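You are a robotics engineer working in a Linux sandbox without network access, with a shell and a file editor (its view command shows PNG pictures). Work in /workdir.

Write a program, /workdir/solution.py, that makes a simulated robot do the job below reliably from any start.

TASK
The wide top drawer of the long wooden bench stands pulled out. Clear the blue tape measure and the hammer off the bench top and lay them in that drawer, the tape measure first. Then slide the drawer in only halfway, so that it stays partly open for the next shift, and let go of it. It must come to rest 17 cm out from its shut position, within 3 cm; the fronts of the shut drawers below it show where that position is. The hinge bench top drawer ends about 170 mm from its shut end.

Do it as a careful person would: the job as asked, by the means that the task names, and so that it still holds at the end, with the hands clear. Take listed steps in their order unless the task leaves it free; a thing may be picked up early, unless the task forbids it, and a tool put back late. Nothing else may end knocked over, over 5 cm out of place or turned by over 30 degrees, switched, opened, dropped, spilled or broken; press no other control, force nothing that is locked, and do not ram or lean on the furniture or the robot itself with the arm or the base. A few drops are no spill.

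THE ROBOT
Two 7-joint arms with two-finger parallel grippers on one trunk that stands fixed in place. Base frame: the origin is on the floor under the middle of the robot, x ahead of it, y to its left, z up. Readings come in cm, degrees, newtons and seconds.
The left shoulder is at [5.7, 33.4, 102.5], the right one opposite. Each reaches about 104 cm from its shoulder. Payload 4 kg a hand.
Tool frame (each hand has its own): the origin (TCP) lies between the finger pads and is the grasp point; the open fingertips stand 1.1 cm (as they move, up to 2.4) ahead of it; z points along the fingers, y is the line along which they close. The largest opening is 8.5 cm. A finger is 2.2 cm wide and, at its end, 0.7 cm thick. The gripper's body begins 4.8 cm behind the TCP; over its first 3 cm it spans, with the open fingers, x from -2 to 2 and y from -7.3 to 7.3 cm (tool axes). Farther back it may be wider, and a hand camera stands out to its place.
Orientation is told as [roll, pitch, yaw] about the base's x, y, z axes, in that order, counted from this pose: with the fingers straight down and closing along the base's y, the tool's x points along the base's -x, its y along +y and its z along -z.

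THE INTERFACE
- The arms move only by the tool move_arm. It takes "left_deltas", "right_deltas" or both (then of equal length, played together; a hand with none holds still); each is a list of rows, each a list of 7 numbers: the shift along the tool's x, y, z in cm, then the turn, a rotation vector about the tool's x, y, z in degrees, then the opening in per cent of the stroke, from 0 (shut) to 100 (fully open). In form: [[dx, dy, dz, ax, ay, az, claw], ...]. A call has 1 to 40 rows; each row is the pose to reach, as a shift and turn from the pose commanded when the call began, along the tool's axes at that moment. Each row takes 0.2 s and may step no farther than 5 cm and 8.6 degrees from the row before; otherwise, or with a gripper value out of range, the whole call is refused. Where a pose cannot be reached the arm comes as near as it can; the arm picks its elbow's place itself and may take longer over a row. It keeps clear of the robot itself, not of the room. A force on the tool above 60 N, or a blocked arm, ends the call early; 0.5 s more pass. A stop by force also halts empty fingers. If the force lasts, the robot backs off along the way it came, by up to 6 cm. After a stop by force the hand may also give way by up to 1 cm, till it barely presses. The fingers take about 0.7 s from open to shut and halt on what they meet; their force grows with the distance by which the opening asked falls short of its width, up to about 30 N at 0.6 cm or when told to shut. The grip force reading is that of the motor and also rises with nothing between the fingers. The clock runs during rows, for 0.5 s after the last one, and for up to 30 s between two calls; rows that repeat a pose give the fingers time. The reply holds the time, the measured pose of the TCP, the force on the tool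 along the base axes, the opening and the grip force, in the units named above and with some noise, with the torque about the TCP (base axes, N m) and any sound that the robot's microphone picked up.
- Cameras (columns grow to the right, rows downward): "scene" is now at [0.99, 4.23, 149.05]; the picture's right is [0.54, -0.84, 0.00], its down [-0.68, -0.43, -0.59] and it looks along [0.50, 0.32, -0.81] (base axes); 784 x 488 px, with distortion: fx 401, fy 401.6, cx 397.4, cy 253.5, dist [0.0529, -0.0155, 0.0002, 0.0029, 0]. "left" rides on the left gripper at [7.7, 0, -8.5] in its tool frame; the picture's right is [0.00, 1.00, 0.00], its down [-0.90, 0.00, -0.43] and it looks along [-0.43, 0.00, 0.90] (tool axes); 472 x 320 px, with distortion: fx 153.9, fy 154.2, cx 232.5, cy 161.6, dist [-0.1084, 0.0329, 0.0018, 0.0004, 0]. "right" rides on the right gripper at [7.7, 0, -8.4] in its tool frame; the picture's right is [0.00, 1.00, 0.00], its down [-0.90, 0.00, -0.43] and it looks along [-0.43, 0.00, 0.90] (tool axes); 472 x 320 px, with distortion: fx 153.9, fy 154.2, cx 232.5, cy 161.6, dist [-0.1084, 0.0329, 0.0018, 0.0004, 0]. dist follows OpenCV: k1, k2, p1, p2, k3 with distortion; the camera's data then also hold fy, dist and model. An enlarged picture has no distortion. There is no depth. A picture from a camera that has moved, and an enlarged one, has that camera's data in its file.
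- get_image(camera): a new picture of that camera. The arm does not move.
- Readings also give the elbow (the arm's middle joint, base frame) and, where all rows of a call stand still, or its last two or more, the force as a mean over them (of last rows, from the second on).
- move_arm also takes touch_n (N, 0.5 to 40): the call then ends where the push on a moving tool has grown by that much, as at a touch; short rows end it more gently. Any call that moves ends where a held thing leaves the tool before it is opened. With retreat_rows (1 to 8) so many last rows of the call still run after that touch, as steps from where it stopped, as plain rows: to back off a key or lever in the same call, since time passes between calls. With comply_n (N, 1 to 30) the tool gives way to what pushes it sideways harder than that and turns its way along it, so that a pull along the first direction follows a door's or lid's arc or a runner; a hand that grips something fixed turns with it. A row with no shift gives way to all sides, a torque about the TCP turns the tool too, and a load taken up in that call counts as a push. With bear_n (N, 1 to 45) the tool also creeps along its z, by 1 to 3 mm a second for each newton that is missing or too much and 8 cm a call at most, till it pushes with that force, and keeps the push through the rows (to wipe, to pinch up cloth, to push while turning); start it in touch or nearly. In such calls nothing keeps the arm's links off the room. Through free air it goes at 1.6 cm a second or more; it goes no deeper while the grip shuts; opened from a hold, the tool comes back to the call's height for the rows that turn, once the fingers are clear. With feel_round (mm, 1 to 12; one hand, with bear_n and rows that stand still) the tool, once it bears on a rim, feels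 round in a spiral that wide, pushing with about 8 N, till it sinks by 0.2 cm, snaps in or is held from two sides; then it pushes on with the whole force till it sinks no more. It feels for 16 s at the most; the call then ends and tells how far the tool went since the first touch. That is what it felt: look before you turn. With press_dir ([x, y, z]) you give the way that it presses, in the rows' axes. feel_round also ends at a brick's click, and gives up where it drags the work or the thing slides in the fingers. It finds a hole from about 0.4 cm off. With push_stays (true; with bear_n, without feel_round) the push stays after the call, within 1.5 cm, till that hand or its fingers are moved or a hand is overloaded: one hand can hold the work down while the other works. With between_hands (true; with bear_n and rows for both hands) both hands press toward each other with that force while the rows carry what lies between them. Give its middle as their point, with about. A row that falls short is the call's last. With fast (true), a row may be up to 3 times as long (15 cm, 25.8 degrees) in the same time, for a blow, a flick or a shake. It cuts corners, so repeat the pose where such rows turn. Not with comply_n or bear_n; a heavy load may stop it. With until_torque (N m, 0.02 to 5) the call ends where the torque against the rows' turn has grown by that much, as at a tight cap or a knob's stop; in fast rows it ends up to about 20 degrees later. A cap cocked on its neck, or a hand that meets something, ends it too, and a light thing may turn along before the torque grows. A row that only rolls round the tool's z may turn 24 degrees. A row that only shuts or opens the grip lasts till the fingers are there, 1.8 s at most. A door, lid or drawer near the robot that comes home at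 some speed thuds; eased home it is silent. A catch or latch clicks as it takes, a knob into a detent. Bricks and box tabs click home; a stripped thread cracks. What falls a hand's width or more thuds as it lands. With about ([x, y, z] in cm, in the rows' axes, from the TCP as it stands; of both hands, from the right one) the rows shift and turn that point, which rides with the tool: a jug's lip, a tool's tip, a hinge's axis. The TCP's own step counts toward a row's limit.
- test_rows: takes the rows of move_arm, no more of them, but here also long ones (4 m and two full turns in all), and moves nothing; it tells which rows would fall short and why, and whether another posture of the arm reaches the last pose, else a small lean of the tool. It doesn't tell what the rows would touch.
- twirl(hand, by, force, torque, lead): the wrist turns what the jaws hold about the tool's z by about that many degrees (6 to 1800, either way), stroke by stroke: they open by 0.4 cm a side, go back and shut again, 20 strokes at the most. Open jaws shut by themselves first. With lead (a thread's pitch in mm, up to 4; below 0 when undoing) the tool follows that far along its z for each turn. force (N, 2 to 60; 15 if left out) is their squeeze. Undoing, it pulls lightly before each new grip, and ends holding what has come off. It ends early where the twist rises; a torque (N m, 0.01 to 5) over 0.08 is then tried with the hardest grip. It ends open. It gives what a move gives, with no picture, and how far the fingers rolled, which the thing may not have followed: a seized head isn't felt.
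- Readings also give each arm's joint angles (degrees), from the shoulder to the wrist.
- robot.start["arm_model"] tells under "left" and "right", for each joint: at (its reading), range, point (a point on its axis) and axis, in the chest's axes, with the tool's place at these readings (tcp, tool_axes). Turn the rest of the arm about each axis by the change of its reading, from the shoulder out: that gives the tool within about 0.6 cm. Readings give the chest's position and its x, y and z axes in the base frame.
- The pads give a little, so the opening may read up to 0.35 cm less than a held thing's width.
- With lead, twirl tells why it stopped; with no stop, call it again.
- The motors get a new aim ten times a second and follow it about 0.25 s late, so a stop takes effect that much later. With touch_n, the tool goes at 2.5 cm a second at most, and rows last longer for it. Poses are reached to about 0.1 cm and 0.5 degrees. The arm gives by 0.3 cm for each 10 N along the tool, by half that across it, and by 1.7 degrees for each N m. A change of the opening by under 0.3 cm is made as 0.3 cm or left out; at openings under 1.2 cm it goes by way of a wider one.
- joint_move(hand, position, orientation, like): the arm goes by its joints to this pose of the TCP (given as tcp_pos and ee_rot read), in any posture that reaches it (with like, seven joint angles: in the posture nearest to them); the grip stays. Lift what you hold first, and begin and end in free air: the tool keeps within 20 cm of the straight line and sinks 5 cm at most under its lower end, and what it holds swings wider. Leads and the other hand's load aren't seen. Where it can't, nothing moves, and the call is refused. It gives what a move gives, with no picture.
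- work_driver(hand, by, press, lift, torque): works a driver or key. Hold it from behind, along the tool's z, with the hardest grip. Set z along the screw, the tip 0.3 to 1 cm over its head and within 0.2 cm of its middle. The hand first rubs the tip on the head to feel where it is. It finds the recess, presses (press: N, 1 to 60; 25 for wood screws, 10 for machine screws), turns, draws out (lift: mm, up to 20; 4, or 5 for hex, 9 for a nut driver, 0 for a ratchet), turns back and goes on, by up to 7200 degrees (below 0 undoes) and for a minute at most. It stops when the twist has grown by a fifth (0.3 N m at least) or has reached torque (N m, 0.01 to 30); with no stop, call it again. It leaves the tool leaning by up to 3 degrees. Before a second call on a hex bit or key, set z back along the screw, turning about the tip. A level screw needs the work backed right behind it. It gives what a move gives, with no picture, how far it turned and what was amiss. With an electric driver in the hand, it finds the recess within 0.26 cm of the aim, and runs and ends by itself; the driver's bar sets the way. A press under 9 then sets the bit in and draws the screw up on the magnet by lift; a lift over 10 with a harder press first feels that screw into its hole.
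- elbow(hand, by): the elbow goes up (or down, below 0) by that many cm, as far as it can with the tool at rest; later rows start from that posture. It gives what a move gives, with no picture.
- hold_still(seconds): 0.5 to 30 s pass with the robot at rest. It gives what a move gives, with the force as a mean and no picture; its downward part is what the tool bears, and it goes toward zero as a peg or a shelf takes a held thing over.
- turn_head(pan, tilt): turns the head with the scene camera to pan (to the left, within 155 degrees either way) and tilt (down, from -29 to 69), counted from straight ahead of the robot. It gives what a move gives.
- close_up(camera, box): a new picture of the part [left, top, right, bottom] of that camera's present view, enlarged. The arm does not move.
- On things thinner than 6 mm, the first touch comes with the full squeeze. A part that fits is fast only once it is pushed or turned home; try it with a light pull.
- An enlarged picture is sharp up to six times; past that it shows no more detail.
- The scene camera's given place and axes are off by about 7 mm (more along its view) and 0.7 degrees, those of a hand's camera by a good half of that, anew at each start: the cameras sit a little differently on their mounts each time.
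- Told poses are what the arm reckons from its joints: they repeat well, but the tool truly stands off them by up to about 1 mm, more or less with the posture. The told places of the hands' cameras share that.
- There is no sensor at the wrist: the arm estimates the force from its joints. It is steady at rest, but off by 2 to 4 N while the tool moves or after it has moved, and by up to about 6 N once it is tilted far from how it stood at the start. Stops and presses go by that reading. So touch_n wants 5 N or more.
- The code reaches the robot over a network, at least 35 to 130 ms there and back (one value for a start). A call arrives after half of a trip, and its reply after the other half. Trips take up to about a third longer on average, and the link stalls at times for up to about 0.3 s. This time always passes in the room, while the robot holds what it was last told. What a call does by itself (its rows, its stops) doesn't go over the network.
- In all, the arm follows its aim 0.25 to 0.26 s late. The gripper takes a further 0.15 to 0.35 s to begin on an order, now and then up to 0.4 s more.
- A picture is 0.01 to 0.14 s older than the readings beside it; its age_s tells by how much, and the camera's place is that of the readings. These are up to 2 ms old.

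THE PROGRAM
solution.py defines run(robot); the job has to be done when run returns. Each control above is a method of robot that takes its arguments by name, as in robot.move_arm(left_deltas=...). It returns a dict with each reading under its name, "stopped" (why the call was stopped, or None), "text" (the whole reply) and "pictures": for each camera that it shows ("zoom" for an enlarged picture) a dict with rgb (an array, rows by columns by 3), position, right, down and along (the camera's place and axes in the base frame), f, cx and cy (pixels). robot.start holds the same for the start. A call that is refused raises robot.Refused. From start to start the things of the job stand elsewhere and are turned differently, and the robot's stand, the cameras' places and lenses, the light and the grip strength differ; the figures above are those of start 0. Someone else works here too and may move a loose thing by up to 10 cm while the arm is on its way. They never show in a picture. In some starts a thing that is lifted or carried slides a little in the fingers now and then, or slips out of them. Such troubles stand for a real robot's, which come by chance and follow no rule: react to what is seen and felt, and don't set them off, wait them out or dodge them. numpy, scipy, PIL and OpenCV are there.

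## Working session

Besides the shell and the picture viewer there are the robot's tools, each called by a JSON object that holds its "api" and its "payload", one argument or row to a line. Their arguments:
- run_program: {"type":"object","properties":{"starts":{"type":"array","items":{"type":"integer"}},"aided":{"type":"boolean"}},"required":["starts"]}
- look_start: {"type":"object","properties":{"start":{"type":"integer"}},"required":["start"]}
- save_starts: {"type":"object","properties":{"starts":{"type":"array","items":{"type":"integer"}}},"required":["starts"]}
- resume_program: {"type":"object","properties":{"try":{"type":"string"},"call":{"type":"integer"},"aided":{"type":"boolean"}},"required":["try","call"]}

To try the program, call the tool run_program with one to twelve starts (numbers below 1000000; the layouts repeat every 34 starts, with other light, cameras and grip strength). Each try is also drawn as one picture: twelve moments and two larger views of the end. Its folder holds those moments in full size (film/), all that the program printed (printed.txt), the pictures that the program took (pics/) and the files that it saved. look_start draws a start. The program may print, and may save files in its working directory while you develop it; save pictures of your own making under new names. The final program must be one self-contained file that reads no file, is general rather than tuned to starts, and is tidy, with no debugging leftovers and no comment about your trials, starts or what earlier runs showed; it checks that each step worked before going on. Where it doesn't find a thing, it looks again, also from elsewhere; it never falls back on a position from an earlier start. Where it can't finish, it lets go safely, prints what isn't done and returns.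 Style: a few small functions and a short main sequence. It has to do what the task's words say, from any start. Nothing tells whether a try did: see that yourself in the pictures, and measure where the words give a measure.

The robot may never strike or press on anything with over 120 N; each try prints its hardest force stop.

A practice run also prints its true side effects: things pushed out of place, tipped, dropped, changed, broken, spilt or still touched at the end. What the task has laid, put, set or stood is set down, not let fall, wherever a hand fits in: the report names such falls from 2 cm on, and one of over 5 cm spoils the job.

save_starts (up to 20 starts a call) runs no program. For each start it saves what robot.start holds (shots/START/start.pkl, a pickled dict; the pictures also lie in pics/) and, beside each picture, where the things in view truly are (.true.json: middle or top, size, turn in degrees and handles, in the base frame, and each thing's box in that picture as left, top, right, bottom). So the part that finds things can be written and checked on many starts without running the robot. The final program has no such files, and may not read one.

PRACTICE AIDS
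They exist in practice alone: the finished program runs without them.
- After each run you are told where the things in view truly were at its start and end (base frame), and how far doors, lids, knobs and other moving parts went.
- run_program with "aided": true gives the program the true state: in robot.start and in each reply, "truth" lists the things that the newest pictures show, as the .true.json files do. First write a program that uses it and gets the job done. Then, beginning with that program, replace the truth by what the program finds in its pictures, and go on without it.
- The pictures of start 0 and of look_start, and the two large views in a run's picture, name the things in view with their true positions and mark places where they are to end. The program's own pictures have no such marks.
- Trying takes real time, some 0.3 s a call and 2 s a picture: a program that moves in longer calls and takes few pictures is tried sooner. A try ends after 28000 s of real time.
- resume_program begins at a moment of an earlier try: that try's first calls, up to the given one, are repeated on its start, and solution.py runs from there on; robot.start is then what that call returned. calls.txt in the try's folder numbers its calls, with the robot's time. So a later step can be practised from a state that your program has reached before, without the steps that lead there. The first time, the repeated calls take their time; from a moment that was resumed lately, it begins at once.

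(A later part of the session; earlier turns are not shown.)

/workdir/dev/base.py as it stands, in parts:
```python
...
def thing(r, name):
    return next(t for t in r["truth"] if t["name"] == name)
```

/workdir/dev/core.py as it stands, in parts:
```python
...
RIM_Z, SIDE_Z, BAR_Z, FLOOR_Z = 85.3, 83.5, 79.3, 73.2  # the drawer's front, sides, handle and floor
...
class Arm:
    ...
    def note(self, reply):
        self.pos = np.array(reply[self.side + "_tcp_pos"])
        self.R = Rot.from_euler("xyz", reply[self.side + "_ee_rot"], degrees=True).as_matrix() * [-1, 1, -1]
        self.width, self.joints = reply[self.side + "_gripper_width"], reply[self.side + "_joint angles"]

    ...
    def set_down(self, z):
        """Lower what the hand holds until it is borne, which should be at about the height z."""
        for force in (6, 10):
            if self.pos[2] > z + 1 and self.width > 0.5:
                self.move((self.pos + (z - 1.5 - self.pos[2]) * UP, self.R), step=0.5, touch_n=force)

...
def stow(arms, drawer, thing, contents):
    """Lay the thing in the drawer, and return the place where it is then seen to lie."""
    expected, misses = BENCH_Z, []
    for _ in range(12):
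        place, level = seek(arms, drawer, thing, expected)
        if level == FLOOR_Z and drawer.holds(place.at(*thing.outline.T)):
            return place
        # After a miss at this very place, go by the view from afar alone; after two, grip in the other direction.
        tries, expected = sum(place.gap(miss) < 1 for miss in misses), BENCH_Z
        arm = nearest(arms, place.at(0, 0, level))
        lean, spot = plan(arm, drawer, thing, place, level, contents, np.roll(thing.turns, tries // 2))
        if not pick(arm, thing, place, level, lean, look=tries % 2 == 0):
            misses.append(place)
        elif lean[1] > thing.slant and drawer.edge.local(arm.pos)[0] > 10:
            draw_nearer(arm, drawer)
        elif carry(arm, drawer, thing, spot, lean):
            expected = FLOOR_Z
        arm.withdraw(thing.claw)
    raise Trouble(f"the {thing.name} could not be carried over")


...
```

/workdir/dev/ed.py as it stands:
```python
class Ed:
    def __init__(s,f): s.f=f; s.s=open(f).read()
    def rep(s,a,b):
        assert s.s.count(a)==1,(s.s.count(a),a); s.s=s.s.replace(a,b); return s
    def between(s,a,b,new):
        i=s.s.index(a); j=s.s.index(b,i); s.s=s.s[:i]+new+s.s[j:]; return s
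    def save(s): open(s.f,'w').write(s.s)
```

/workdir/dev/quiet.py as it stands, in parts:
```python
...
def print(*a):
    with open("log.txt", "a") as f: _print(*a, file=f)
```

{"api": "run_program", "payload": {
  "starts": [1028,1031,1032,1033,1035,1036,1037,1038,1039,1040,1041,1043]
}}

```text
start 1028: the program ran to its end; ended at 191 s after 73 calls; force stops 0; side effects: none; picture: runs/036_start1028/film.png
truly, at the start (base frame, cm): tape measure middle [64.8, 46.6, 91.7], turned -120.0 degrees; hinge bench top drawer inside top [57.5, 62.0, 73.2], turned -90.0 degrees; hammer middle [77.6, 43.2, 91.6], turned -87.0 degrees; hinge bench top drawer middle [51.3, 62.0, 75.7], slid to 33.0 (shut 0.0, open 42.9); steel cup hinge middle [69.9, 10.0, 90.8], turned 153.0 degrees; steel cup hinge middle [70.1, -15.9, 90.8], turned 46.0 degrees; steel butt hinge middle [75.0, -5.0, 90.4], turned 47.0 degrees
truly, at the end (base frame, cm): tape measure middle [69.3, 31.9, 74.9], turned -125.0 degrees; hammer middle [64.4, 66.8, 74.8], turned -90.0 degrees; hinge bench top drawer middle [67.3, 62.0, 75.7], slid to 17.07 (shut 0.0, open 42.9); steel butt hinge middle [70.0, 65.0, 90.4], turned 177.0 degrees; steel cup hinge middle [77.0, 70.1, 90.8], turned 91.0 degrees
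truly, parts that move: hinge bench top drawer slides from 0 (shut) to 429 (open) mm: 330 at the start, 170.7 to 330.3 on the way, 170.7 at the end; hinge bench third drawer slides from 0 (shut) to 429 (open) mm: 0 at the start, 0 to 0 on the way, 0 at the end

start 1031: the program ran to its end; ended at 134 s after 49 calls; force stops 0; side effects: none; picture: runs/036_start1031/film.png
truly, at the start (base frame, cm): tape measure middle [59.8, 51.6, 91.7], turned -120.0 degrees; hinge bench top drawer inside top [52.5, 67.0, 73.2], turned -90.0 degrees; hammer middle [74.2, 39.6, 91.6], turned 93.0 degrees; hinge bench top drawer middle [46.3, 67.0, 75.7], slid to 33.0 (shut 0.0, open 42.9); steel cup hinge middle [65.1, -10.9, 90.8], turned 46.0 degrees; steel cup hinge middle [64.9, 15.0, 90.8], turned 153.0 degrees; steel butt hinge middle [65.0, 70.0, 90.4], turned 177.0 degrees; steel butt hinge middle [70.0, 0.0, 90.4], turned 47.0 degrees
truly, at the end (base frame, cm): tape measure middle [56.1, 38.5, 74.9], turned -119.0 degrees; hammer middle [58.8, 61.5, 74.8], turned 106.0 degrees; hinge bench top drawer middle [62.0, 67.0, 75.7], slid to 17.33 (shut 0.0, open 42.9); steel butt hinge middle [65.0, 70.0, 90.4], turned 177.0 degrees; steel cup hinge middle [72.0, 75.1, 90.8], turned 91.0 degrees
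truly, parts that move: hinge bench top drawer slides from 0 (shut) to 429 (open) mm: 330 at the start, 173.3 to 330 on the way, 173.3 at the end; hinge bench third drawer slides from 0 (shut) to 429 (open) mm: 0 at the start, 0 to 0 on the way, 0 at the end

start 1032: the program ran to its end; ended at 124 s after 42 calls; force stops 0; side effects: none; picture: runs/036_start1032/film.png
truly, at the start (base frame, cm): tape measure middle [59.8, 51.6, 91.7], turned -120.0 degrees; hinge bench top drawer inside top [52.5, 67.0, 73.2], turned -90.0 degrees; hammer middle [72.4, 41.3, 91.6], turned 89.0 degrees; hinge bench top drawer middle [46.3, 67.0, 75.7], slid to 33.0 (shut 0.0, open 42.9); steel cup hinge middle [64.9, 15.0, 90.8], turned 153.0 degrees; steel butt hinge middle [70.0, 0.0, 90.4], turned 47.0 degrees; steel cup hinge middle [65.1, -10.9, 90.8], turned 46.0 degrees
truly, at the end (base frame, cm): tape measure middle [57.0, 38.1, 74.9], turned -120.0 degrees; hammer middle [59.9, 61.6, 74.8], turned 106.0 degrees; hinge bench top drawer middle [62.3, 67.0, 75.7], slid to 17.06 (shut 0.0, open 42.9); steel butt hinge middle [65.0, 70.0, 90.4], turned 177.0 degrees; steel cup hinge middle [72.0, 75.1, 90.8], turned 91.0 degrees
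truly, parts that move: hinge bench top drawer slides from 0 (shut) to 429 (open) mm: 330 at the start, 170.6 to 330 on the way, 170.6 at the end; hinge bench third drawer slides from 0 (shut) to 429 (open) mm: 0 at the start, 0 to 0 on the way, 0 at the end

start 1033: the program ran to its end; ended at 126 s after 43 calls; force stops 0; side effects: none; picture: runs/036_start1033/film.png
truly, at the start (base frame, cm): tape measure middle [54.8, 56.6, 91.7], turned -120.0 degrees; hinge bench top drawer inside top [47.5, 72.0, 73.2], turned -90.0 degrees; hammer middle [59.8, 37.4, 91.5], turned 8.0 degrees; hinge bench top drawer middle [41.3, 72.0, 75.7], slid to 33.0 (shut 0.0, open 42.9); steel cup hinge middle [60.1, -5.9, 90.8], turned 46.0 degrees; steel cup hinge middle [59.9, 20.0, 90.8], turned 153.0 degrees; steel butt hinge middle [65.0, 5.0, 90.4], turned 47.0 degrees
truly, at the end (base frame, cm): tape measure middle [51.2, 51.9, 74.9], turned -119.0 degrees; hammer middle [51.9, 88.8, 74.8], turned -75.0 degrees; hinge bench top drawer middle [57.1, 72.0, 75.7], slid to 17.19 (shut 0.0, open 42.9); steel butt hinge middle [60.0, 75.0, 90.4], turned 177.0 degrees; steel cup hinge middle [67.0, 80.1, 90.8], turned 91.0 degrees
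truly, parts that move: hinge bench top drawer slides from 0 (shut) to 429 (open) mm: 330 at the start, 171.9 to 330 on the way, 171.9 at the end; hinge bench third drawer slides from 0 (shut) to 429 (open) mm: 0 at the start, 0 to 0 on the way, 0 at the end; first drawer slide inner rail slides from 0 (shut) to 280 (open) mm: 0 at the start, 0 to 0 on the way, 0 at the end

start 1035: the program ran to its end; ended at 118 s after 43 calls; force stops 0; side effects: none; picture: runs/036_start1035/film.png
truly, at the start (base frame, cm): tape measure middle [69.8, 51.6, 91.7], turned -120.0 degrees; hinge bench top drawer inside top [62.5, 67.0, 73.2], turned -90.0 degrees; hammer middle [81.4, 38.2, 91.6], turned -90.0 degrees; hinge bench top drawer middle [56.3, 67.0, 75.7], slid to 33.0 (shut 0.0, open 42.9)
truly, at the end (base frame, cm): tape measure middle [63.6, 34.9, 74.9], turned -119.0 degrees; hammer middle [67.3, 75.9, 74.8], turned -74.0 degrees; hinge bench top drawer middle [72.3, 67.0, 75.7], slid to 17.06 (shut 0.0, open 42.9); steel butt hinge middle [75.0, 70.0, 90.4], turned 177.0 degrees; steel cup hinge middle [82.0, 75.1, 90.8], turned 91.0 degrees
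truly, parts that move: hinge bench top drawer slides from 0 (shut) to 429 (open) mm: 330 at the start, 170.6 to 330 on the way, 170.6 at the end; hinge bench third drawer slides from 0 (shut) to 429 (open) mm: 0 at the start, 0 to 0 on the way, 0 at the end

start 1036: the program ran to its end; ended at 149 s after 53 calls; force stops 0; side effects: none; picture: runs/036_start1036/film.png
truly, at the start (base frame, cm): tape measure middle [59.8, 51.6, 91.7], turned -120.0 degrees; hinge bench top drawer inside top [52.5, 67.0, 73.2], turned -90.0 degrees; hammer middle [72.7, 43.7, 91.6], turned 92.0 degrees; hinge bench top drawer middle [46.3, 67.0, 75.7], slid to 33.0 (shut 0.0, open 42.9); steel cup hinge middle [64.9, 15.0, 90.8], turned 153.0 degrees; steel cup hinge middle [65.1, -10.9, 90.8], turned 46.0 degrees; steel butt hinge middle [70.0, 0.0, 90.4], turned 47.0 degrees
truly, at the end (base frame, cm): tape measure middle [57.4, 37.9, 74.9], turned -119.0 degrees; hammer middle [60.5, 60.9, 74.8], turned 106.0 degrees; hinge bench top drawer middle [62.8, 67.0, 75.7], slid to 16.55 (shut 0.0, open 42.9); steel butt hinge middle [65.0, 70.0, 90.4], turned 177.0 degrees; steel cup hinge middle [72.0, 75.1, 90.8], turned 91.0 degrees
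truly, parts that move: hinge bench top drawer slides from 0 (shut) to 429 (open) mm: 330 at the start, 165.5 to 330 on the way, 165.5 at the end; hinge bench third drawer slides from 0 (shut) to 429 (open) mm: 0 at the start, 0 to 0 on the way, 0 at the end; first drawer slide inner rail slides from 0 (shut) to 280 (open) mm: 0 at the start, 0 to 0 on the way, 0 at the end; second drawer slide inner rail slides from 0 (shut) to 280 (open) mm: 0 at the start, 0 to 0 on the way, 0 at the end

start 1037: the program ran to its end; ended at 197 s after 77 calls; force stops 0; side effects: none; picture: runs/036_start1037/film.png
truly, at the start (base frame, cm): tape measure middle [59.8, 51.6, 91.7], turned -120.0 degrees; hinge bench top drawer inside top [52.5, 67.0, 73.2], turned -90.0 degrees; hammer middle [65.2, 30.3, 91.5], turned -14.0 degrees; hinge bench top drawer middle [46.3, 67.0, 75.7], slid to 33.0 (shut 0.0, open 42.9); steel cup hinge middle [65.1, -10.9, 90.8], turned 46.0 degrees; steel cup hinge middle [64.9, 15.0, 90.8], turned 153.0 degrees; steel butt hinge middle [70.0, 0.0, 90.4], turned 47.0 degrees
truly, at the end (base frame, cm): tape measure middle [56.3, 39.2, 74.9], turned -119.0 degrees; hammer middle [60.7, 76.8, 74.8], turned -75.0 degrees; hinge bench top drawer middle [62.3, 67.0, 75.7], slid to 17.04 (shut 0.0, open 42.9); steel butt hinge middle [65.0, 70.0, 90.4], turned 177.0 degrees; steel cup hinge middle [72.0, 75.1, 90.8], turned 91.0 degrees
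truly, parts that move: hinge bench top drawer slides from 0 (shut) to 429 (open) mm: 330 at the start, 170.4 to 330 on the way, 170.4 at the end; hinge bench third drawer slides from 0 (shut) to 429 (open) mm: 0 at the start, 0 to 0 on the way, 0 at the end

start 1038: the program ran to its end; ended at 123 s after 43 calls; force stops 0; side effects: none; picture: runs/036_start1038/film.png
truly, at the start (base frame, cm): tape measure middle [64.8, 46.6, 91.7], turned -120.0 degrees; hinge bench top drawer inside top [57.5, 62.0, 73.2], turned -90.0 degrees; hammer middle [76.7, 30.7, 91.6], turned -89.0 degrees; hinge bench top drawer middle [51.3, 62.0, 75.7], slid to 33.0 (shut 0.0, open 42.9); steel cup hinge middle [69.9, 10.0, 90.8], turned 153.0 degrees
truly, at the end (base frame, cm): tape measure middle [59.1, 33.7, 74.9], turned -121.0 degrees; hammer middle [65.0, 66.8, 74.8], turned -91.0 degrees; hinge bench top drawer middle [67.4, 62.0, 75.7], slid to 16.92 (shut 0.0, open 42.9); steel butt hinge middle [70.0, 65.0, 90.4], turned 177.0 degrees; steel cup hinge middle [77.0, 70.1, 90.8], turned 91.0 degrees
truly, parts that move: hinge bench top drawer slides from 0 (shut) to 429 (open) mm: 330 at the start, 169.2 to 330 on the way, 169.2 at the end; hinge bench third drawer slides from 0 (shut) to 429 (open) mm: 0 at the start, 0 to 0 on the way, 0 at the end

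start 1039: the program ran to its end; ended at 127 s after 43 calls; force stops 0; side effects: none; picture: runs/036_start1039/film.png
truly, at the start (base frame, cm): tape measure middle [64.8, 46.6, 91.7], turned -120.0 degrees; hinge bench top drawer inside top [57.5, 62.0, 73.2], turned -90.0 degrees; hammer middle [78.1, 33.6, 91.6], turned -89.0 degrees; hinge bench top drawer middle [51.3, 62.0, 75.7], slid to 33.0 (shut 0.0, open 42.9); steel cup hinge middle [69.9, 10.0, 90.8], turned 153.0 degrees
truly, at the end (base frame, cm): tape measure middle [58.3, 33.6, 74.9], turned -119.0 degrees; hammer middle [64.4, 66.7, 74.8], turned -90.0 degrees; hinge bench top drawer middle [67.1, 62.0, 75.7], slid to 17.21 (shut 0.0, open 42.9); steel butt hinge middle [70.0, 65.0, 90.4], turned 177.0 degrees; steel cup hinge middle [77.0, 70.1, 90.8], turned 91.0 degrees
truly, parts that move: hinge bench top drawer slides from 0 (shut) to 429 (open) mm: 330 at the start, 172.1 to 330 on the way, 172.1 at the end; hinge bench third drawer slides from 0 (shut) to 429 (open) mm: 0 at the start, 0 to 0 on the way, 0 at the end

start 1040: the program ran to its end; ended at 143 s after 50 calls; force stops 0; side effects: none; picture: runs/036_start1040/film.png
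truly, at the start (base frame, cm): tape measure middle [54.8, 56.6, 91.7], turned -120.0 degrees; hinge bench top drawer inside top [47.5, 72.0, 73.2], turned -90.0 degrees; hammer middle [67.8, 40.7, 91.6], turned -90.0 degrees; hinge bench top drawer middle [41.3, 72.0, 75.7], slid to 33.0 (shut 0.0, open 42.9); steel cup hinge middle [60.1, -5.9, 90.8], turned 46.0 degrees; steel butt hinge middle [65.0, 5.0, 90.4], turned 47.0 degrees; steel cup hinge middle [59.9, 20.0, 90.8], turned 153.0 degrees; steel butt hinge middle [60.0, 75.0, 90.4], turned 177.0 degrees
truly, at the end (base frame, cm): tape measure middle [51.8, 52.0, 74.9], turned -119.0 degrees; hammer middle [52.4, 88.7, 74.8], turned -76.0 degrees; hinge bench top drawer middle [57.3, 72.0, 75.7], slid to 17.05 (shut 0.0, open 42.9); steel butt hinge middle [60.0, 75.0, 90.4], turned 177.0 degrees; steel cup hinge middle [67.0, 80.1, 90.8], turned 91.0 degrees
truly, parts that move: hinge bench top drawer slides from 0 (shut) to 429 (open) mm: 330 at the start, 170.5 to 330 on the way, 170.5 at the end; hinge bench third drawer slides from 0 (shut) to 429 (open) mm: 0 at the start, 0 to 0 on the way, 0 at the end; first drawer slide inner rail slides from 0 (shut) to 280 (open) mm: 0 at the start, 0 to 0 on the way, 0 at the end

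start 1041: the program ran to its end; ended at 127 s after 43 calls; force stops 0; side effects: none; picture: runs/036_start1041/film.png
truly, at the start (base frame, cm): tape measure middle [59.8, 51.6, 91.7], turned -120.0 degrees; hinge bench top drawer inside top [52.5, 67.0, 73.2], turned -90.0 degrees; hammer middle [73.4, 37.4, 91.6], turned -91.0 degrees; hinge bench top drawer middle [46.3, 67.0, 75.7], slid to 33.0 (shut 0.0, open 42.9); steel cup hinge middle [64.9, 15.0, 90.8], turned 153.0 degrees; steel butt hinge middle [65.0, 70.0, 90.4], turned 177.0 degrees; steel cup hinge middle [65.1, -10.9, 90.8], turned 46.0 degrees; steel butt hinge middle [70.0, 0.0, 90.4], turned 47.0 degrees
truly, at the end (base frame, cm): tape measure middle [56.5, 38.8, 74.9], turned -119.0 degrees; hammer middle [57.0, 76.1, 74.8], turned -75.0 degrees; hinge bench top drawer middle [62.1, 67.0, 75.7], slid to 17.24 (shut 0.0, open 42.9); steel butt hinge middle [65.0, 70.0, 90.4], turned 177.0 degrees; steel cup hinge middle [72.0, 75.1, 90.8], turned 91.0 degrees
truly, parts that move: hinge bench top drawer slides from 0 (shut) to 429 (open) mm: 330 at the start, 172.4 to 330 on the way, 172.4 at the end; hinge bench third drawer slides from 0 (shut) to 429 (open) mm: 0 at the start, 0 to 0 on the way, 0 at the end

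start 1043: the program ran to its end; ended at 127 s after 42 calls; force stops 0; side effects: none; picture: runs/036_start1043/film.png
truly, at the start (base frame, cm): tape measure middle [59.8, 51.6, 91.7], turned -120.0 degrees; hinge bench top drawer inside top [52.5, 67.0, 73.2], turned -90.0 degrees; hammer middle [73.1, 43.9, 91.6], turned 90.0 degrees; hinge bench top drawer middle [46.3, 67.0, 75.7], slid to 33.0 (shut 0.0, open 42.9); steel cup hinge middle [64.9, 15.0, 90.8], turned 153.0 degrees; steel cup hinge middle [65.1, -10.9, 90.8], turned 46.0 degrees; steel butt hinge middle [70.0, 0.0, 90.4], turned 47.0 degrees
truly, at the end (base frame, cm): tape measure middle [57.1, 37.9, 74.9], turned -119.0 degrees; hammer middle [59.8, 61.6, 74.8], turned 106.0 degrees; hinge bench top drawer middle [62.4, 67.0, 75.7], slid to 16.95 (shut 0.0, open 42.9); steel butt hinge middle [65.0, 70.0, 90.4], turned 177.0 degrees; steel cup hinge middle [72.0, 75.1, 90.8], turned 91.0 degrees
truly, parts that move: hinge bench top drawer slides from 0 (shut) to 429 (open) mm: 330 at the start, 169.5 to 330 on the way, 169.5 at the end; hinge bench third drawer slides from 0 (shut) to 429 (open) mm: 0 at the start, 0 to 0 on the way, 0 at the end; first drawer slide inner rail slides from 0 (shut) to 280 (open) mm: 0 at the start, 0 to 0 on the way, 0 at the end; second drawer slide inner rail slides from 0 (shut) to 280 (open) mm: 0 at the start, 0 to 0 on the way, 0 at the end
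```

```bash
cd /workdir/runs; ls 036_start1028; cut -c1-170 036_start1028/calls.txt | sed -n 1,80p
```

```text
calls.txt
film
film.png
pics
printed.txt
solution.py
1 8.5 s joint_move
2 15.8 s joint_move
3 18.5 s move_arm
4 18.6 s get_image
5 21.8 s move_arm
6 21.9 s close_up
7 28.3 s move_arm
8 28.4 s close_up
9 31.2 s move_arm
10 33.1 s move_arm
11 38.4 s move_arm
12 47.0 s move_arm
13 48.6 s move_arm
14 50.8 s move_arm
15 52.6 s move_arm
16 56.8 s move_arm
17 56.9 s close_up
18 58.2 s move_arm
19 58.3 s close_up
20 64.3 s move_arm
21 64.4 s close_up
22 66.7 s move_arm
23 68.1 s move_arm
24 69.9 s move_arm
25 73.4 s move_arm
26 73.5 s close_up
27 79.7 s move_arm
28 79.8 s close_up
29 82.2 s move_arm
30 84.8 s move_arm
31 86.8 s move_arm
32 88.4 s move_arm
33 90.4 s move_arm
34 91.6 s move_arm
35 93.5 s move_arm
36 97.0 s move_arm
37 97.0 s close_up
38 103.3 s move_arm
39 103.4 s close_up
40 105.5 s move_arm
41 108.1 s move_arm
42 110.1 s move_arm
43 111.5 s move_arm
44 113.7 s move_arm
45 114.9 s move_arm
46 116.9 s move_arm
47 120.4 s move_arm
48 120.5 s close_up
49 126.8 s move_arm
50 126.9 s close_up
51 129.3 s move_arm
52 131.9 s move_arm
53 133.9 s move_arm
54 142.5 s move_arm
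55 143.9 s move_arm
56 146.4 s move_arm
57 148.4 s move_arm
58 150.6 s move_arm
59 152.4 s move_arm
60 155.8 s move_arm
61 155.9 s close_up
62 159.6 s move_arm
63 159.7 s get_image
64 164.7 s move_arm
65 166.7 s move_arm
66 170.8 s move_arm
67 172.8 s move_arm
68 180.0 s move_arm
69 181.8 s move_arm
70 184.6 s move_arm
71 186.6 s move_arm
72 190.4 s move_arm
73 190.5 s get_image
```

View /workdir/runs/036_start1028/film.png

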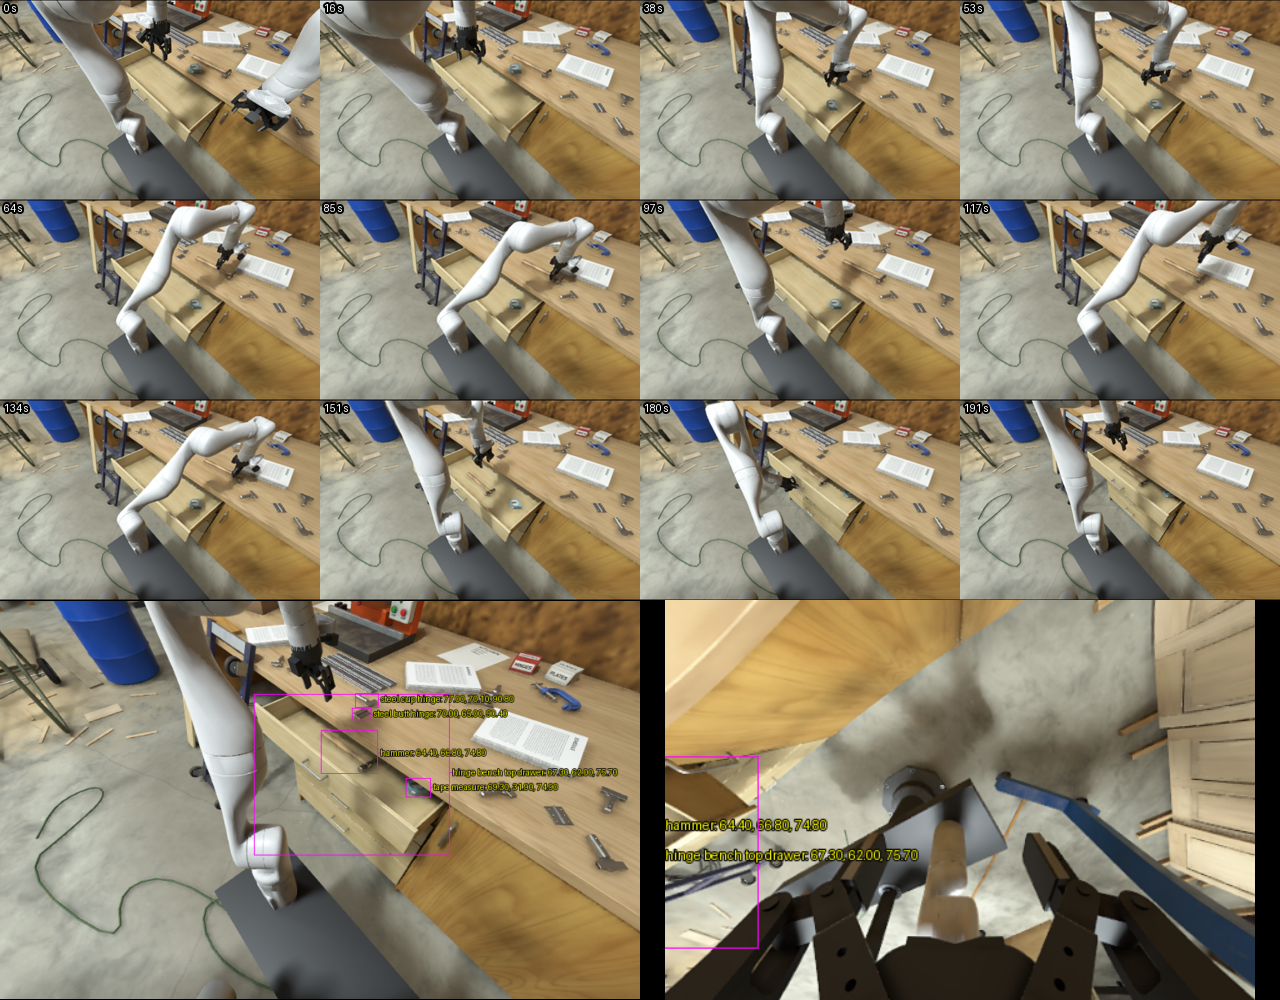

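```bash
cd /workdir/dev; python - <<'E'
from ed import Ed
Ed('core.py').rep("""        \"\"\"Lower what the hand holds until it is borne, which should be at about the height z.\"\"\"
        for force in (6, 10):
""","""        \"\"\"Lower what the hand still holds until it is borne, which should be at about the height z.\"\"\"
        for force in (6, 10):
            self.note(self.robot.hold_still(seconds=0.5))  # time for emptied fingers to shut
""").rep("""            expected = FLOOR_Z
        arm.withdraw""","""            expected = FLOOR_Z
        else:
            print(f"The {thing.name} slipped from the hand; looking where it came to lie.")
        arm.withdraw""").save()
E
awk 'length>120' core.py; cat core.py wrap.py > ../solution.py
```

```text
(no output)
```

{"api": "run_program", "payload": {
  "starts": [1028,1037,24,25,31,32,33,44,56,41],
  "aided": true
}}

```text
start 1028: the program ran to its end; ended at 189 s after 73 calls; force stops 0; side effects: none; picture: runs/037_start1028/film.png
truly, at the start (base frame, cm): tape measure middle [64.8, 46.6, 91.7], turned -120.0 degrees; hinge bench top drawer inside top [57.5, 62.0, 73.2], turned -90.0 degrees; hammer middle [77.6, 43.2, 91.6], turned -87.0 degrees; hinge bench top drawer middle [51.3, 62.0, 75.7], slid to 33.0 (shut 0.0, open 42.9); steel cup hinge middle [69.9, 10.0, 90.8], turned 153.0 degrees; steel cup hinge middle [70.1, -15.9, 90.8], turned 46.0 degrees; steel butt hinge middle [75.0, -5.0, 90.4], turned 47.0 degrees
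truly, at the end (base frame, cm): tape measure middle [61.4, 33.5, 74.9], turned -132.0 degrees; hammer middle [62.2, 70.1, 74.8], turned -75.0 degrees; hinge bench top drawer middle [67.5, 62.0, 75.7], slid to 16.77 (shut 0.0, open 42.9); steel butt hinge middle [70.0, 65.0, 90.4], turned 177.0 degrees; steel cup hinge middle [77.0, 70.1, 90.8], turned 91.0 degrees
truly, parts that move: hinge bench top drawer slides from 0 (shut) to 429 (open) mm: 330 at the start, 167.7 to 330 on the way, 167.7 at the end; hinge bench third drawer slides from 0 (shut) to 429 (open) mm: 0 at the start, 0 to 0 on the way, 0 at the end
The tape measure slipped from the hand; looking where it came to lie.
The tape measure slipped from the hand; looking where it came to lie.

start 1037: the program ran to its end; ended at 127 s after 47 calls; force stops 0; side effects: none; picture: runs/037_start1037/film.png
truly, at the start (base frame, cm): tape measure middle [59.8, 51.6, 91.7], turned -120.0 degrees; hinge bench top drawer inside top [52.5, 67.0, 73.2], turned -90.0 degrees; hammer middle [65.2, 30.3, 91.5], turned -14.0 degrees; hinge bench top drawer middle [46.3, 67.0, 75.7], slid to 33.0 (shut 0.0, open 42.9); steel cup hinge middle [65.1, -10.9, 90.8], turned 46.0 degrees; steel cup hinge middle [64.9, 15.0, 90.8], turned 153.0 degrees; steel butt hinge middle [70.0, 0.0, 90.4], turned 47.0 degrees
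truly, at the end (base frame, cm): tape measure middle [56.1, 39.3, 74.9], turned -120.0 degrees; hammer middle [56.7, 76.0, 74.8], turned -74.0 degrees; hinge bench top drawer middle [62.1, 67.0, 75.7], slid to 17.21 (shut 0.0, open 42.9); steel butt hinge middle [65.0, 70.0, 90.4], turned 177.0 degrees; steel cup hinge middle [72.0, 75.1, 90.8], turned 91.0 degrees
truly, parts that move: hinge bench top drawer slides from 0 (shut) to 429 (open) mm: 330 at the start, 172.1 to 330 on the way, 172.1 at the end; hinge bench third drawer slides from 0 (shut) to 429 (open) mm: 0 at the start, 0 to 0 on the way, 0 at the end

start 24: the program ran to its end; ended at 196 s after 78 calls; force stops 0; side effects: none; picture: runs/037_start24/film.png
truly, at the start (base frame, cm): tape measure middle [64.8, 46.6, 91.7], turned -120.0 degrees; hinge bench top drawer inside top [57.5, 62.0, 73.2], turned -90.0 degrees; hammer middle [78.0, 33.2, 91.6], turned -84.0 degrees; hinge bench top drawer middle [51.3, 62.0, 75.7], slid to 33.0 (shut 0.0, open 42.9); steel cup hinge middle [69.9, 10.0, 90.8], turned 153.0 degrees; steel butt hinge middle [75.0, -5.0, 90.4], turned 47.0 degrees; steel cup hinge middle [70.1, -15.9, 90.8], turned 46.0 degrees; steel butt hinge middle [70.0, 65.0, 90.4], turned 177.0 degrees
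truly, at the end (base frame, cm): tape measure middle [58.2, 33.9, 74.9], turned -120.0 degrees; hammer middle [62.1, 70.4, 74.8], turned -75.0 degrees; hinge bench top drawer middle [67.4, 62.0, 75.7], slid to 16.95 (shut 0.0, open 42.9); steel butt hinge middle [70.0, 65.0, 90.4], turned 177.0 degrees; steel cup hinge middle [77.0, 70.1, 90.8], turned 91.0 degrees
truly, parts that move: hinge bench top drawer slides from 0 (shut) to 429 (open) mm: 330 at the start, 169.5 to 330 on the way, 169.5 at the end; hinge bench third drawer slides from 0 (shut) to 429 (open) mm: 0 at the start, 0 to 0 on the way, 0 at the end; first drawer slide inner rail slides from 0 (shut) to 280 (open) mm: 0 at the start, 0 to 0 on the way, 0 at the end; second drawer slide inner rail slides from 0 (shut) to 280 (open) mm: 0 at the start, 0 to 0 on the way, 0 at the end
The hammer slipped from the hand; looking where it came to lie.
The hammer slipped from the hand; looking where it came to lie.

start 25: the program ran to its end; ended at 142 s after 52 calls; force stops 0; side effects: none; picture: runs/037_start25/film.png
truly, at the start (base frame, cm): tape measure middle [59.8, 51.6, 91.7], turned -120.0 degrees; hinge bench top drawer inside top [52.5, 67.0, 73.2], turned -90.0 degrees; hammer middle [73.0, 41.1, 91.6], turned -93.0 degrees; hinge bench top drawer middle [46.3, 67.0, 75.7], slid to 33.0 (shut 0.0, open 42.9); steel cup hinge middle [64.9, 15.0, 90.8], turned 153.0 degrees; steel butt hinge middle [70.0, 0.0, 90.4], turned 47.0 degrees; steel cup hinge middle [65.1, -10.9, 90.8], turned 46.0 degrees; steel butt hinge middle [65.0, 70.0, 90.4], turned 177.0 degrees
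truly, at the end (base frame, cm): tape measure middle [57.3, 38.6, 74.9], turned -119.0 degrees; hammer middle [57.8, 75.6, 74.8], turned -76.0 degrees; hinge bench top drawer middle [62.5, 67.0, 75.7], slid to 16.86 (shut 0.0, open 42.9); steel butt hinge middle [65.0, 70.0, 90.4], turned 177.0 degrees; steel cup hinge middle [72.0, 75.1, 90.8], turned 91.0 degrees
truly, parts that move: hinge bench top drawer slides from 0 (shut) to 429 (open) mm: 330 at the start, 168.6 to 330 on the way, 168.6 at the end; hinge bench third drawer slides from 0 (shut) to 429 (open) mm: 0 at the start, 0 to 0 on the way, 0 at the end

start 31: the program ran to its end; ended at 143 s after 52 calls; force stops 0; side effects: none; picture: runs/037_start31/film.png
truly, at the start (base frame, cm): tape measure middle [64.8, 46.6, 91.7], turned -120.0 degrees; hinge bench top drawer inside top [57.5, 62.0, 73.2], turned -90.0 degrees; hammer middle [82.0, 33.0, 91.6], turned -165.0 degrees; hinge bench top drawer middle [51.3, 62.0, 75.7], slid to 33.0 (shut 0.0, open 42.9); steel cup hinge middle [69.9, 10.0, 90.8], turned 153.0 degrees; steel cup hinge middle [70.1, -15.9, 90.8], turned 46.0 degrees; steel butt hinge middle [75.0, -5.0, 90.4], turned 47.0 degrees
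truly, at the end (base frame, cm): tape measure middle [58.6, 34.3, 74.9], turned -119.0 degrees; hammer middle [61.5, 75.6, 74.8], turned -90.0 degrees; hinge bench top drawer middle [67.3, 62.0, 75.7], slid to 16.99 (shut 0.0, open 42.9); steel butt hinge middle [70.0, 65.0, 90.4], turned 177.0 degrees; steel cup hinge middle [77.0, 70.1, 90.8], turned 91.0 degrees
truly, parts that move: hinge bench top drawer slides from 0 (shut) to 429 (open) mm: 330 at the start, 169.9 to 330 on the way, 169.9 at the end; hinge bench third drawer slides from 0 (shut) to 429 (open) mm: 0 at the start, 0 to 0 on the way, 0 at the end

start 32: the program ran to its end; ended at 140 s after 52 calls; force stops 0; side effects: none; picture: runs/037_start32/film.png
truly, at the start (base frame, cm): tape measure middle [64.8, 46.6, 91.7], turned -120.0 degrees; hinge bench top drawer inside top [57.5, 62.0, 73.2], turned -90.0 degrees; hammer middle [82.0, 33.0, 91.6], turned -165.0 degrees; hinge bench top drawer middle [51.3, 62.0, 75.7], slid to 33.0 (shut 0.0, open 42.9); steel cup hinge middle [69.9, 10.0, 90.8], turned 153.0 degrees; steel butt hinge middle [70.0, 65.0, 90.4], turned 177.0 degrees; steel cup hinge middle [70.1, -15.9, 90.8], turned 46.0 degrees; steel butt hinge middle [75.0, -5.0, 90.4], turned 47.0 degrees
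truly, at the end (base frame, cm): tape measure middle [58.6, 32.4, 74.9], turned -119.0 degrees; hammer middle [61.7, 77.5, 74.8], turned -91.0 degrees; hinge bench top drawer middle [67.3, 62.0, 75.7], slid to 17.0 (shut 0.0, open 42.9); steel butt hinge middle [70.0, 65.0, 90.4], turned 177.0 degrees; steel cup hinge middle [77.0, 70.1, 90.8], turned 91.0 degrees
truly, parts that move: hinge bench top drawer slides from 0 (shut) to 429 (open) mm: 330 at the start, 170 to 330 on the way, 170 at the end; hinge bench third drawer slides from 0 (shut) to 429 (open) mm: 0 at the start, 0 to 0 on the way, 0 at the end

start 33: the program ran to its end; ended at 136 s after 52 calls; force stops 0; side effects: none; picture: runs/037_start33/film.png
truly, at the start (base frame, cm): tape measure middle [64.8, 46.6, 91.7], turned -120.0 degrees; hinge bench top drawer inside top [57.5, 62.0, 73.2], turned -90.0 degrees; hammer middle [82.0, 33.0, 91.6], turned -165.0 degrees; hinge bench top drawer middle [51.3, 62.0, 75.7], slid to 33.0 (shut 0.0, open 42.9); steel cup hinge middle [69.9, 10.0, 90.8], turned 153.0 degrees; steel cup hinge middle [70.1, -15.9, 90.8], turned 46.0 degrees; steel butt hinge middle [75.0, -5.0, 90.4], turned 47.0 degrees
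truly, at the end (base frame, cm): tape measure middle [57.9, 30.3, 74.9], turned -119.0 degrees; hammer middle [62.3, 58.0, 74.8], turned -120.0 degrees; hinge bench top drawer middle [67.2, 62.0, 75.7], slid to 17.13 (shut 0.0, open 42.9); steel butt hinge middle [70.0, 65.0, 90.4], turned 177.0 degrees; steel cup hinge middle [77.0, 70.1, 90.8], turned 91.0 degrees
truly, parts that move: hinge bench top drawer slides from 0 (shut) to 429 (open) mm: 330 at the start, 171.3 to 330 on the way, 171.3 at the end; hinge bench third drawer slides from 0 (shut) to 429 (open) mm: 0 at the start, 0 to 0 on the way, 0 at the end

start 44: the program ran to its end; ended at 225 s after 95 calls; force stops 0; side effects: none; picture: runs/037_start44/film.png
truly, at the start (base frame, cm): tape measure middle [64.8, 51.6, 91.7], turned -120.0 degrees; hinge bench top drawer inside top [57.5, 67.0, 73.2], turned -90.0 degrees; hammer middle [78.8, 40.4, 91.6], turned -91.0 degrees; hinge bench top drawer middle [51.3, 67.0, 75.7], slid to 33.0 (shut 0.0, open 42.9); steel cup hinge middle [69.9, 15.0, 90.8], turned 153.0 degrees; steel cup hinge middle [70.1, -10.9, 90.8], turned 46.0 degrees
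truly, at the end (base frame, cm): tape measure middle [58.1, 38.4, 74.9], turned -121.0 degrees; hammer middle [62.3, 70.7, 74.8], turned -76.0 degrees; hinge bench top drawer middle [67.1, 67.0, 75.7], slid to 17.25 (shut 0.0, open 42.9); steel butt hinge middle [70.0, 70.0, 90.4], turned 177.0 degrees; steel cup hinge middle [77.0, 75.1, 90.8], turned 91.0 degrees
truly, parts that move: hinge bench top drawer slides from 0 (shut) to 429 (open) mm: 330 at the start, 172.5 to 330 on the way, 172.5 at the end; hinge bench third drawer slides from 0 (shut) to 429 (open) mm: 0 at the start, 0 to 0 on the way, 0 at the end
The tape measure slipped from the hand; looking where it came to lie.
The tape measure slipped from the hand; looking where it came to lie.
The hammer slipped from the hand; looking where it came to lie.
The hammer slipped from the hand; looking where it came to lie.

start 56: the program ran to its end; ended at 153 s after 58 calls; force stops 0; side effects: none; picture: runs/037_start56/film.png
truly, at the start (base frame, cm): tape measure middle [64.8, 46.6, 91.7], turned -120.0 degrees; hinge bench top drawer inside top [57.5, 62.0, 73.2], turned -90.0 degrees; hammer middle [70.7, 29.4, 91.5], turned -12.0 degrees; hinge bench top drawer middle [51.3, 62.0, 75.7], slid to 33.0 (shut 0.0, open 42.9); steel cup hinge middle [69.9, 10.1, 90.8], turned 153.0 degrees; steel cup hinge middle [70.1, -15.9, 90.8], turned 46.0 degrees; steel butt hinge middle [70.0, 65.0, 90.4], turned 177.0 degrees; steel butt hinge middle [75.0, -5.0, 90.4], turned 47.0 degrees
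truly, at the end (base frame, cm): tape measure middle [58.5, 33.9, 74.9], turned -119.0 degrees; hammer middle [62.1, 70.8, 74.8], turned -74.0 degrees; hinge bench top drawer middle [67.3, 62.0, 75.7], slid to 17.03 (shut 0.0, open 42.9); steel butt hinge middle [70.0, 65.0, 90.4], turned 177.0 degrees; steel cup hinge middle [77.0, 70.2, 90.8], turned 91.0 degrees
truly, parts that move: hinge bench top drawer slides from 0 (shut) to 429 (open) mm: 330 at the start, 170.3 to 330 on the way, 170.3 at the end; hinge bench third drawer slides from 0 (shut) to 429 (open) mm: 0 at the start, 0 to 0 on the way, 0 at the end

start 41: the program ran to its end; ended at 154 s after 58 calls; force stops 0; side effects: none; picture: runs/037_start41/film.png
truly, at the start (base frame, cm): tape measure middle [64.8, 46.6, 91.7], turned -120.0 degrees; hinge bench top drawer inside top [57.5, 62.0, 73.2], turned -90.0 degrees; hammer middle [69.7, 32.2, 91.5], turned 3.0 degrees; hinge bench top drawer middle [51.3, 62.0, 75.7], slid to 33.0 (shut 0.0, open 42.9); steel cup hinge middle [69.9, 10.0, 90.8], turned 153.0 degrees; steel cup hinge middle [70.1, -15.9, 90.8], turned 46.0 degrees; steel butt hinge middle [75.0, -5.0, 90.4], turned 47.0 degrees
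truly, at the end (base frame, cm): tape measure middle [58.5, 32.8, 74.9], turned -120.0 degrees; hammer middle [64.5, 65.7, 74.8], turned -90.0 degrees; hinge bench top drawer middle [67.2, 62.0, 75.7], slid to 17.12 (shut 0.0, open 42.9); steel butt hinge middle [70.0, 65.0, 90.4], turned 177.0 degrees; steel cup hinge middle [77.0, 70.1, 90.8], turned 91.0 degrees
truly, parts that move: hinge bench top drawer slides from 0 (shut) to 429 (open) mm: 330 at the start, 171.2 to 330 on the way, 171.2 at the end; hinge bench third drawer slides from 0 (shut) to 429 (open) mm: 0 at the start, 0 to 0 on the way, 0 at the end
```

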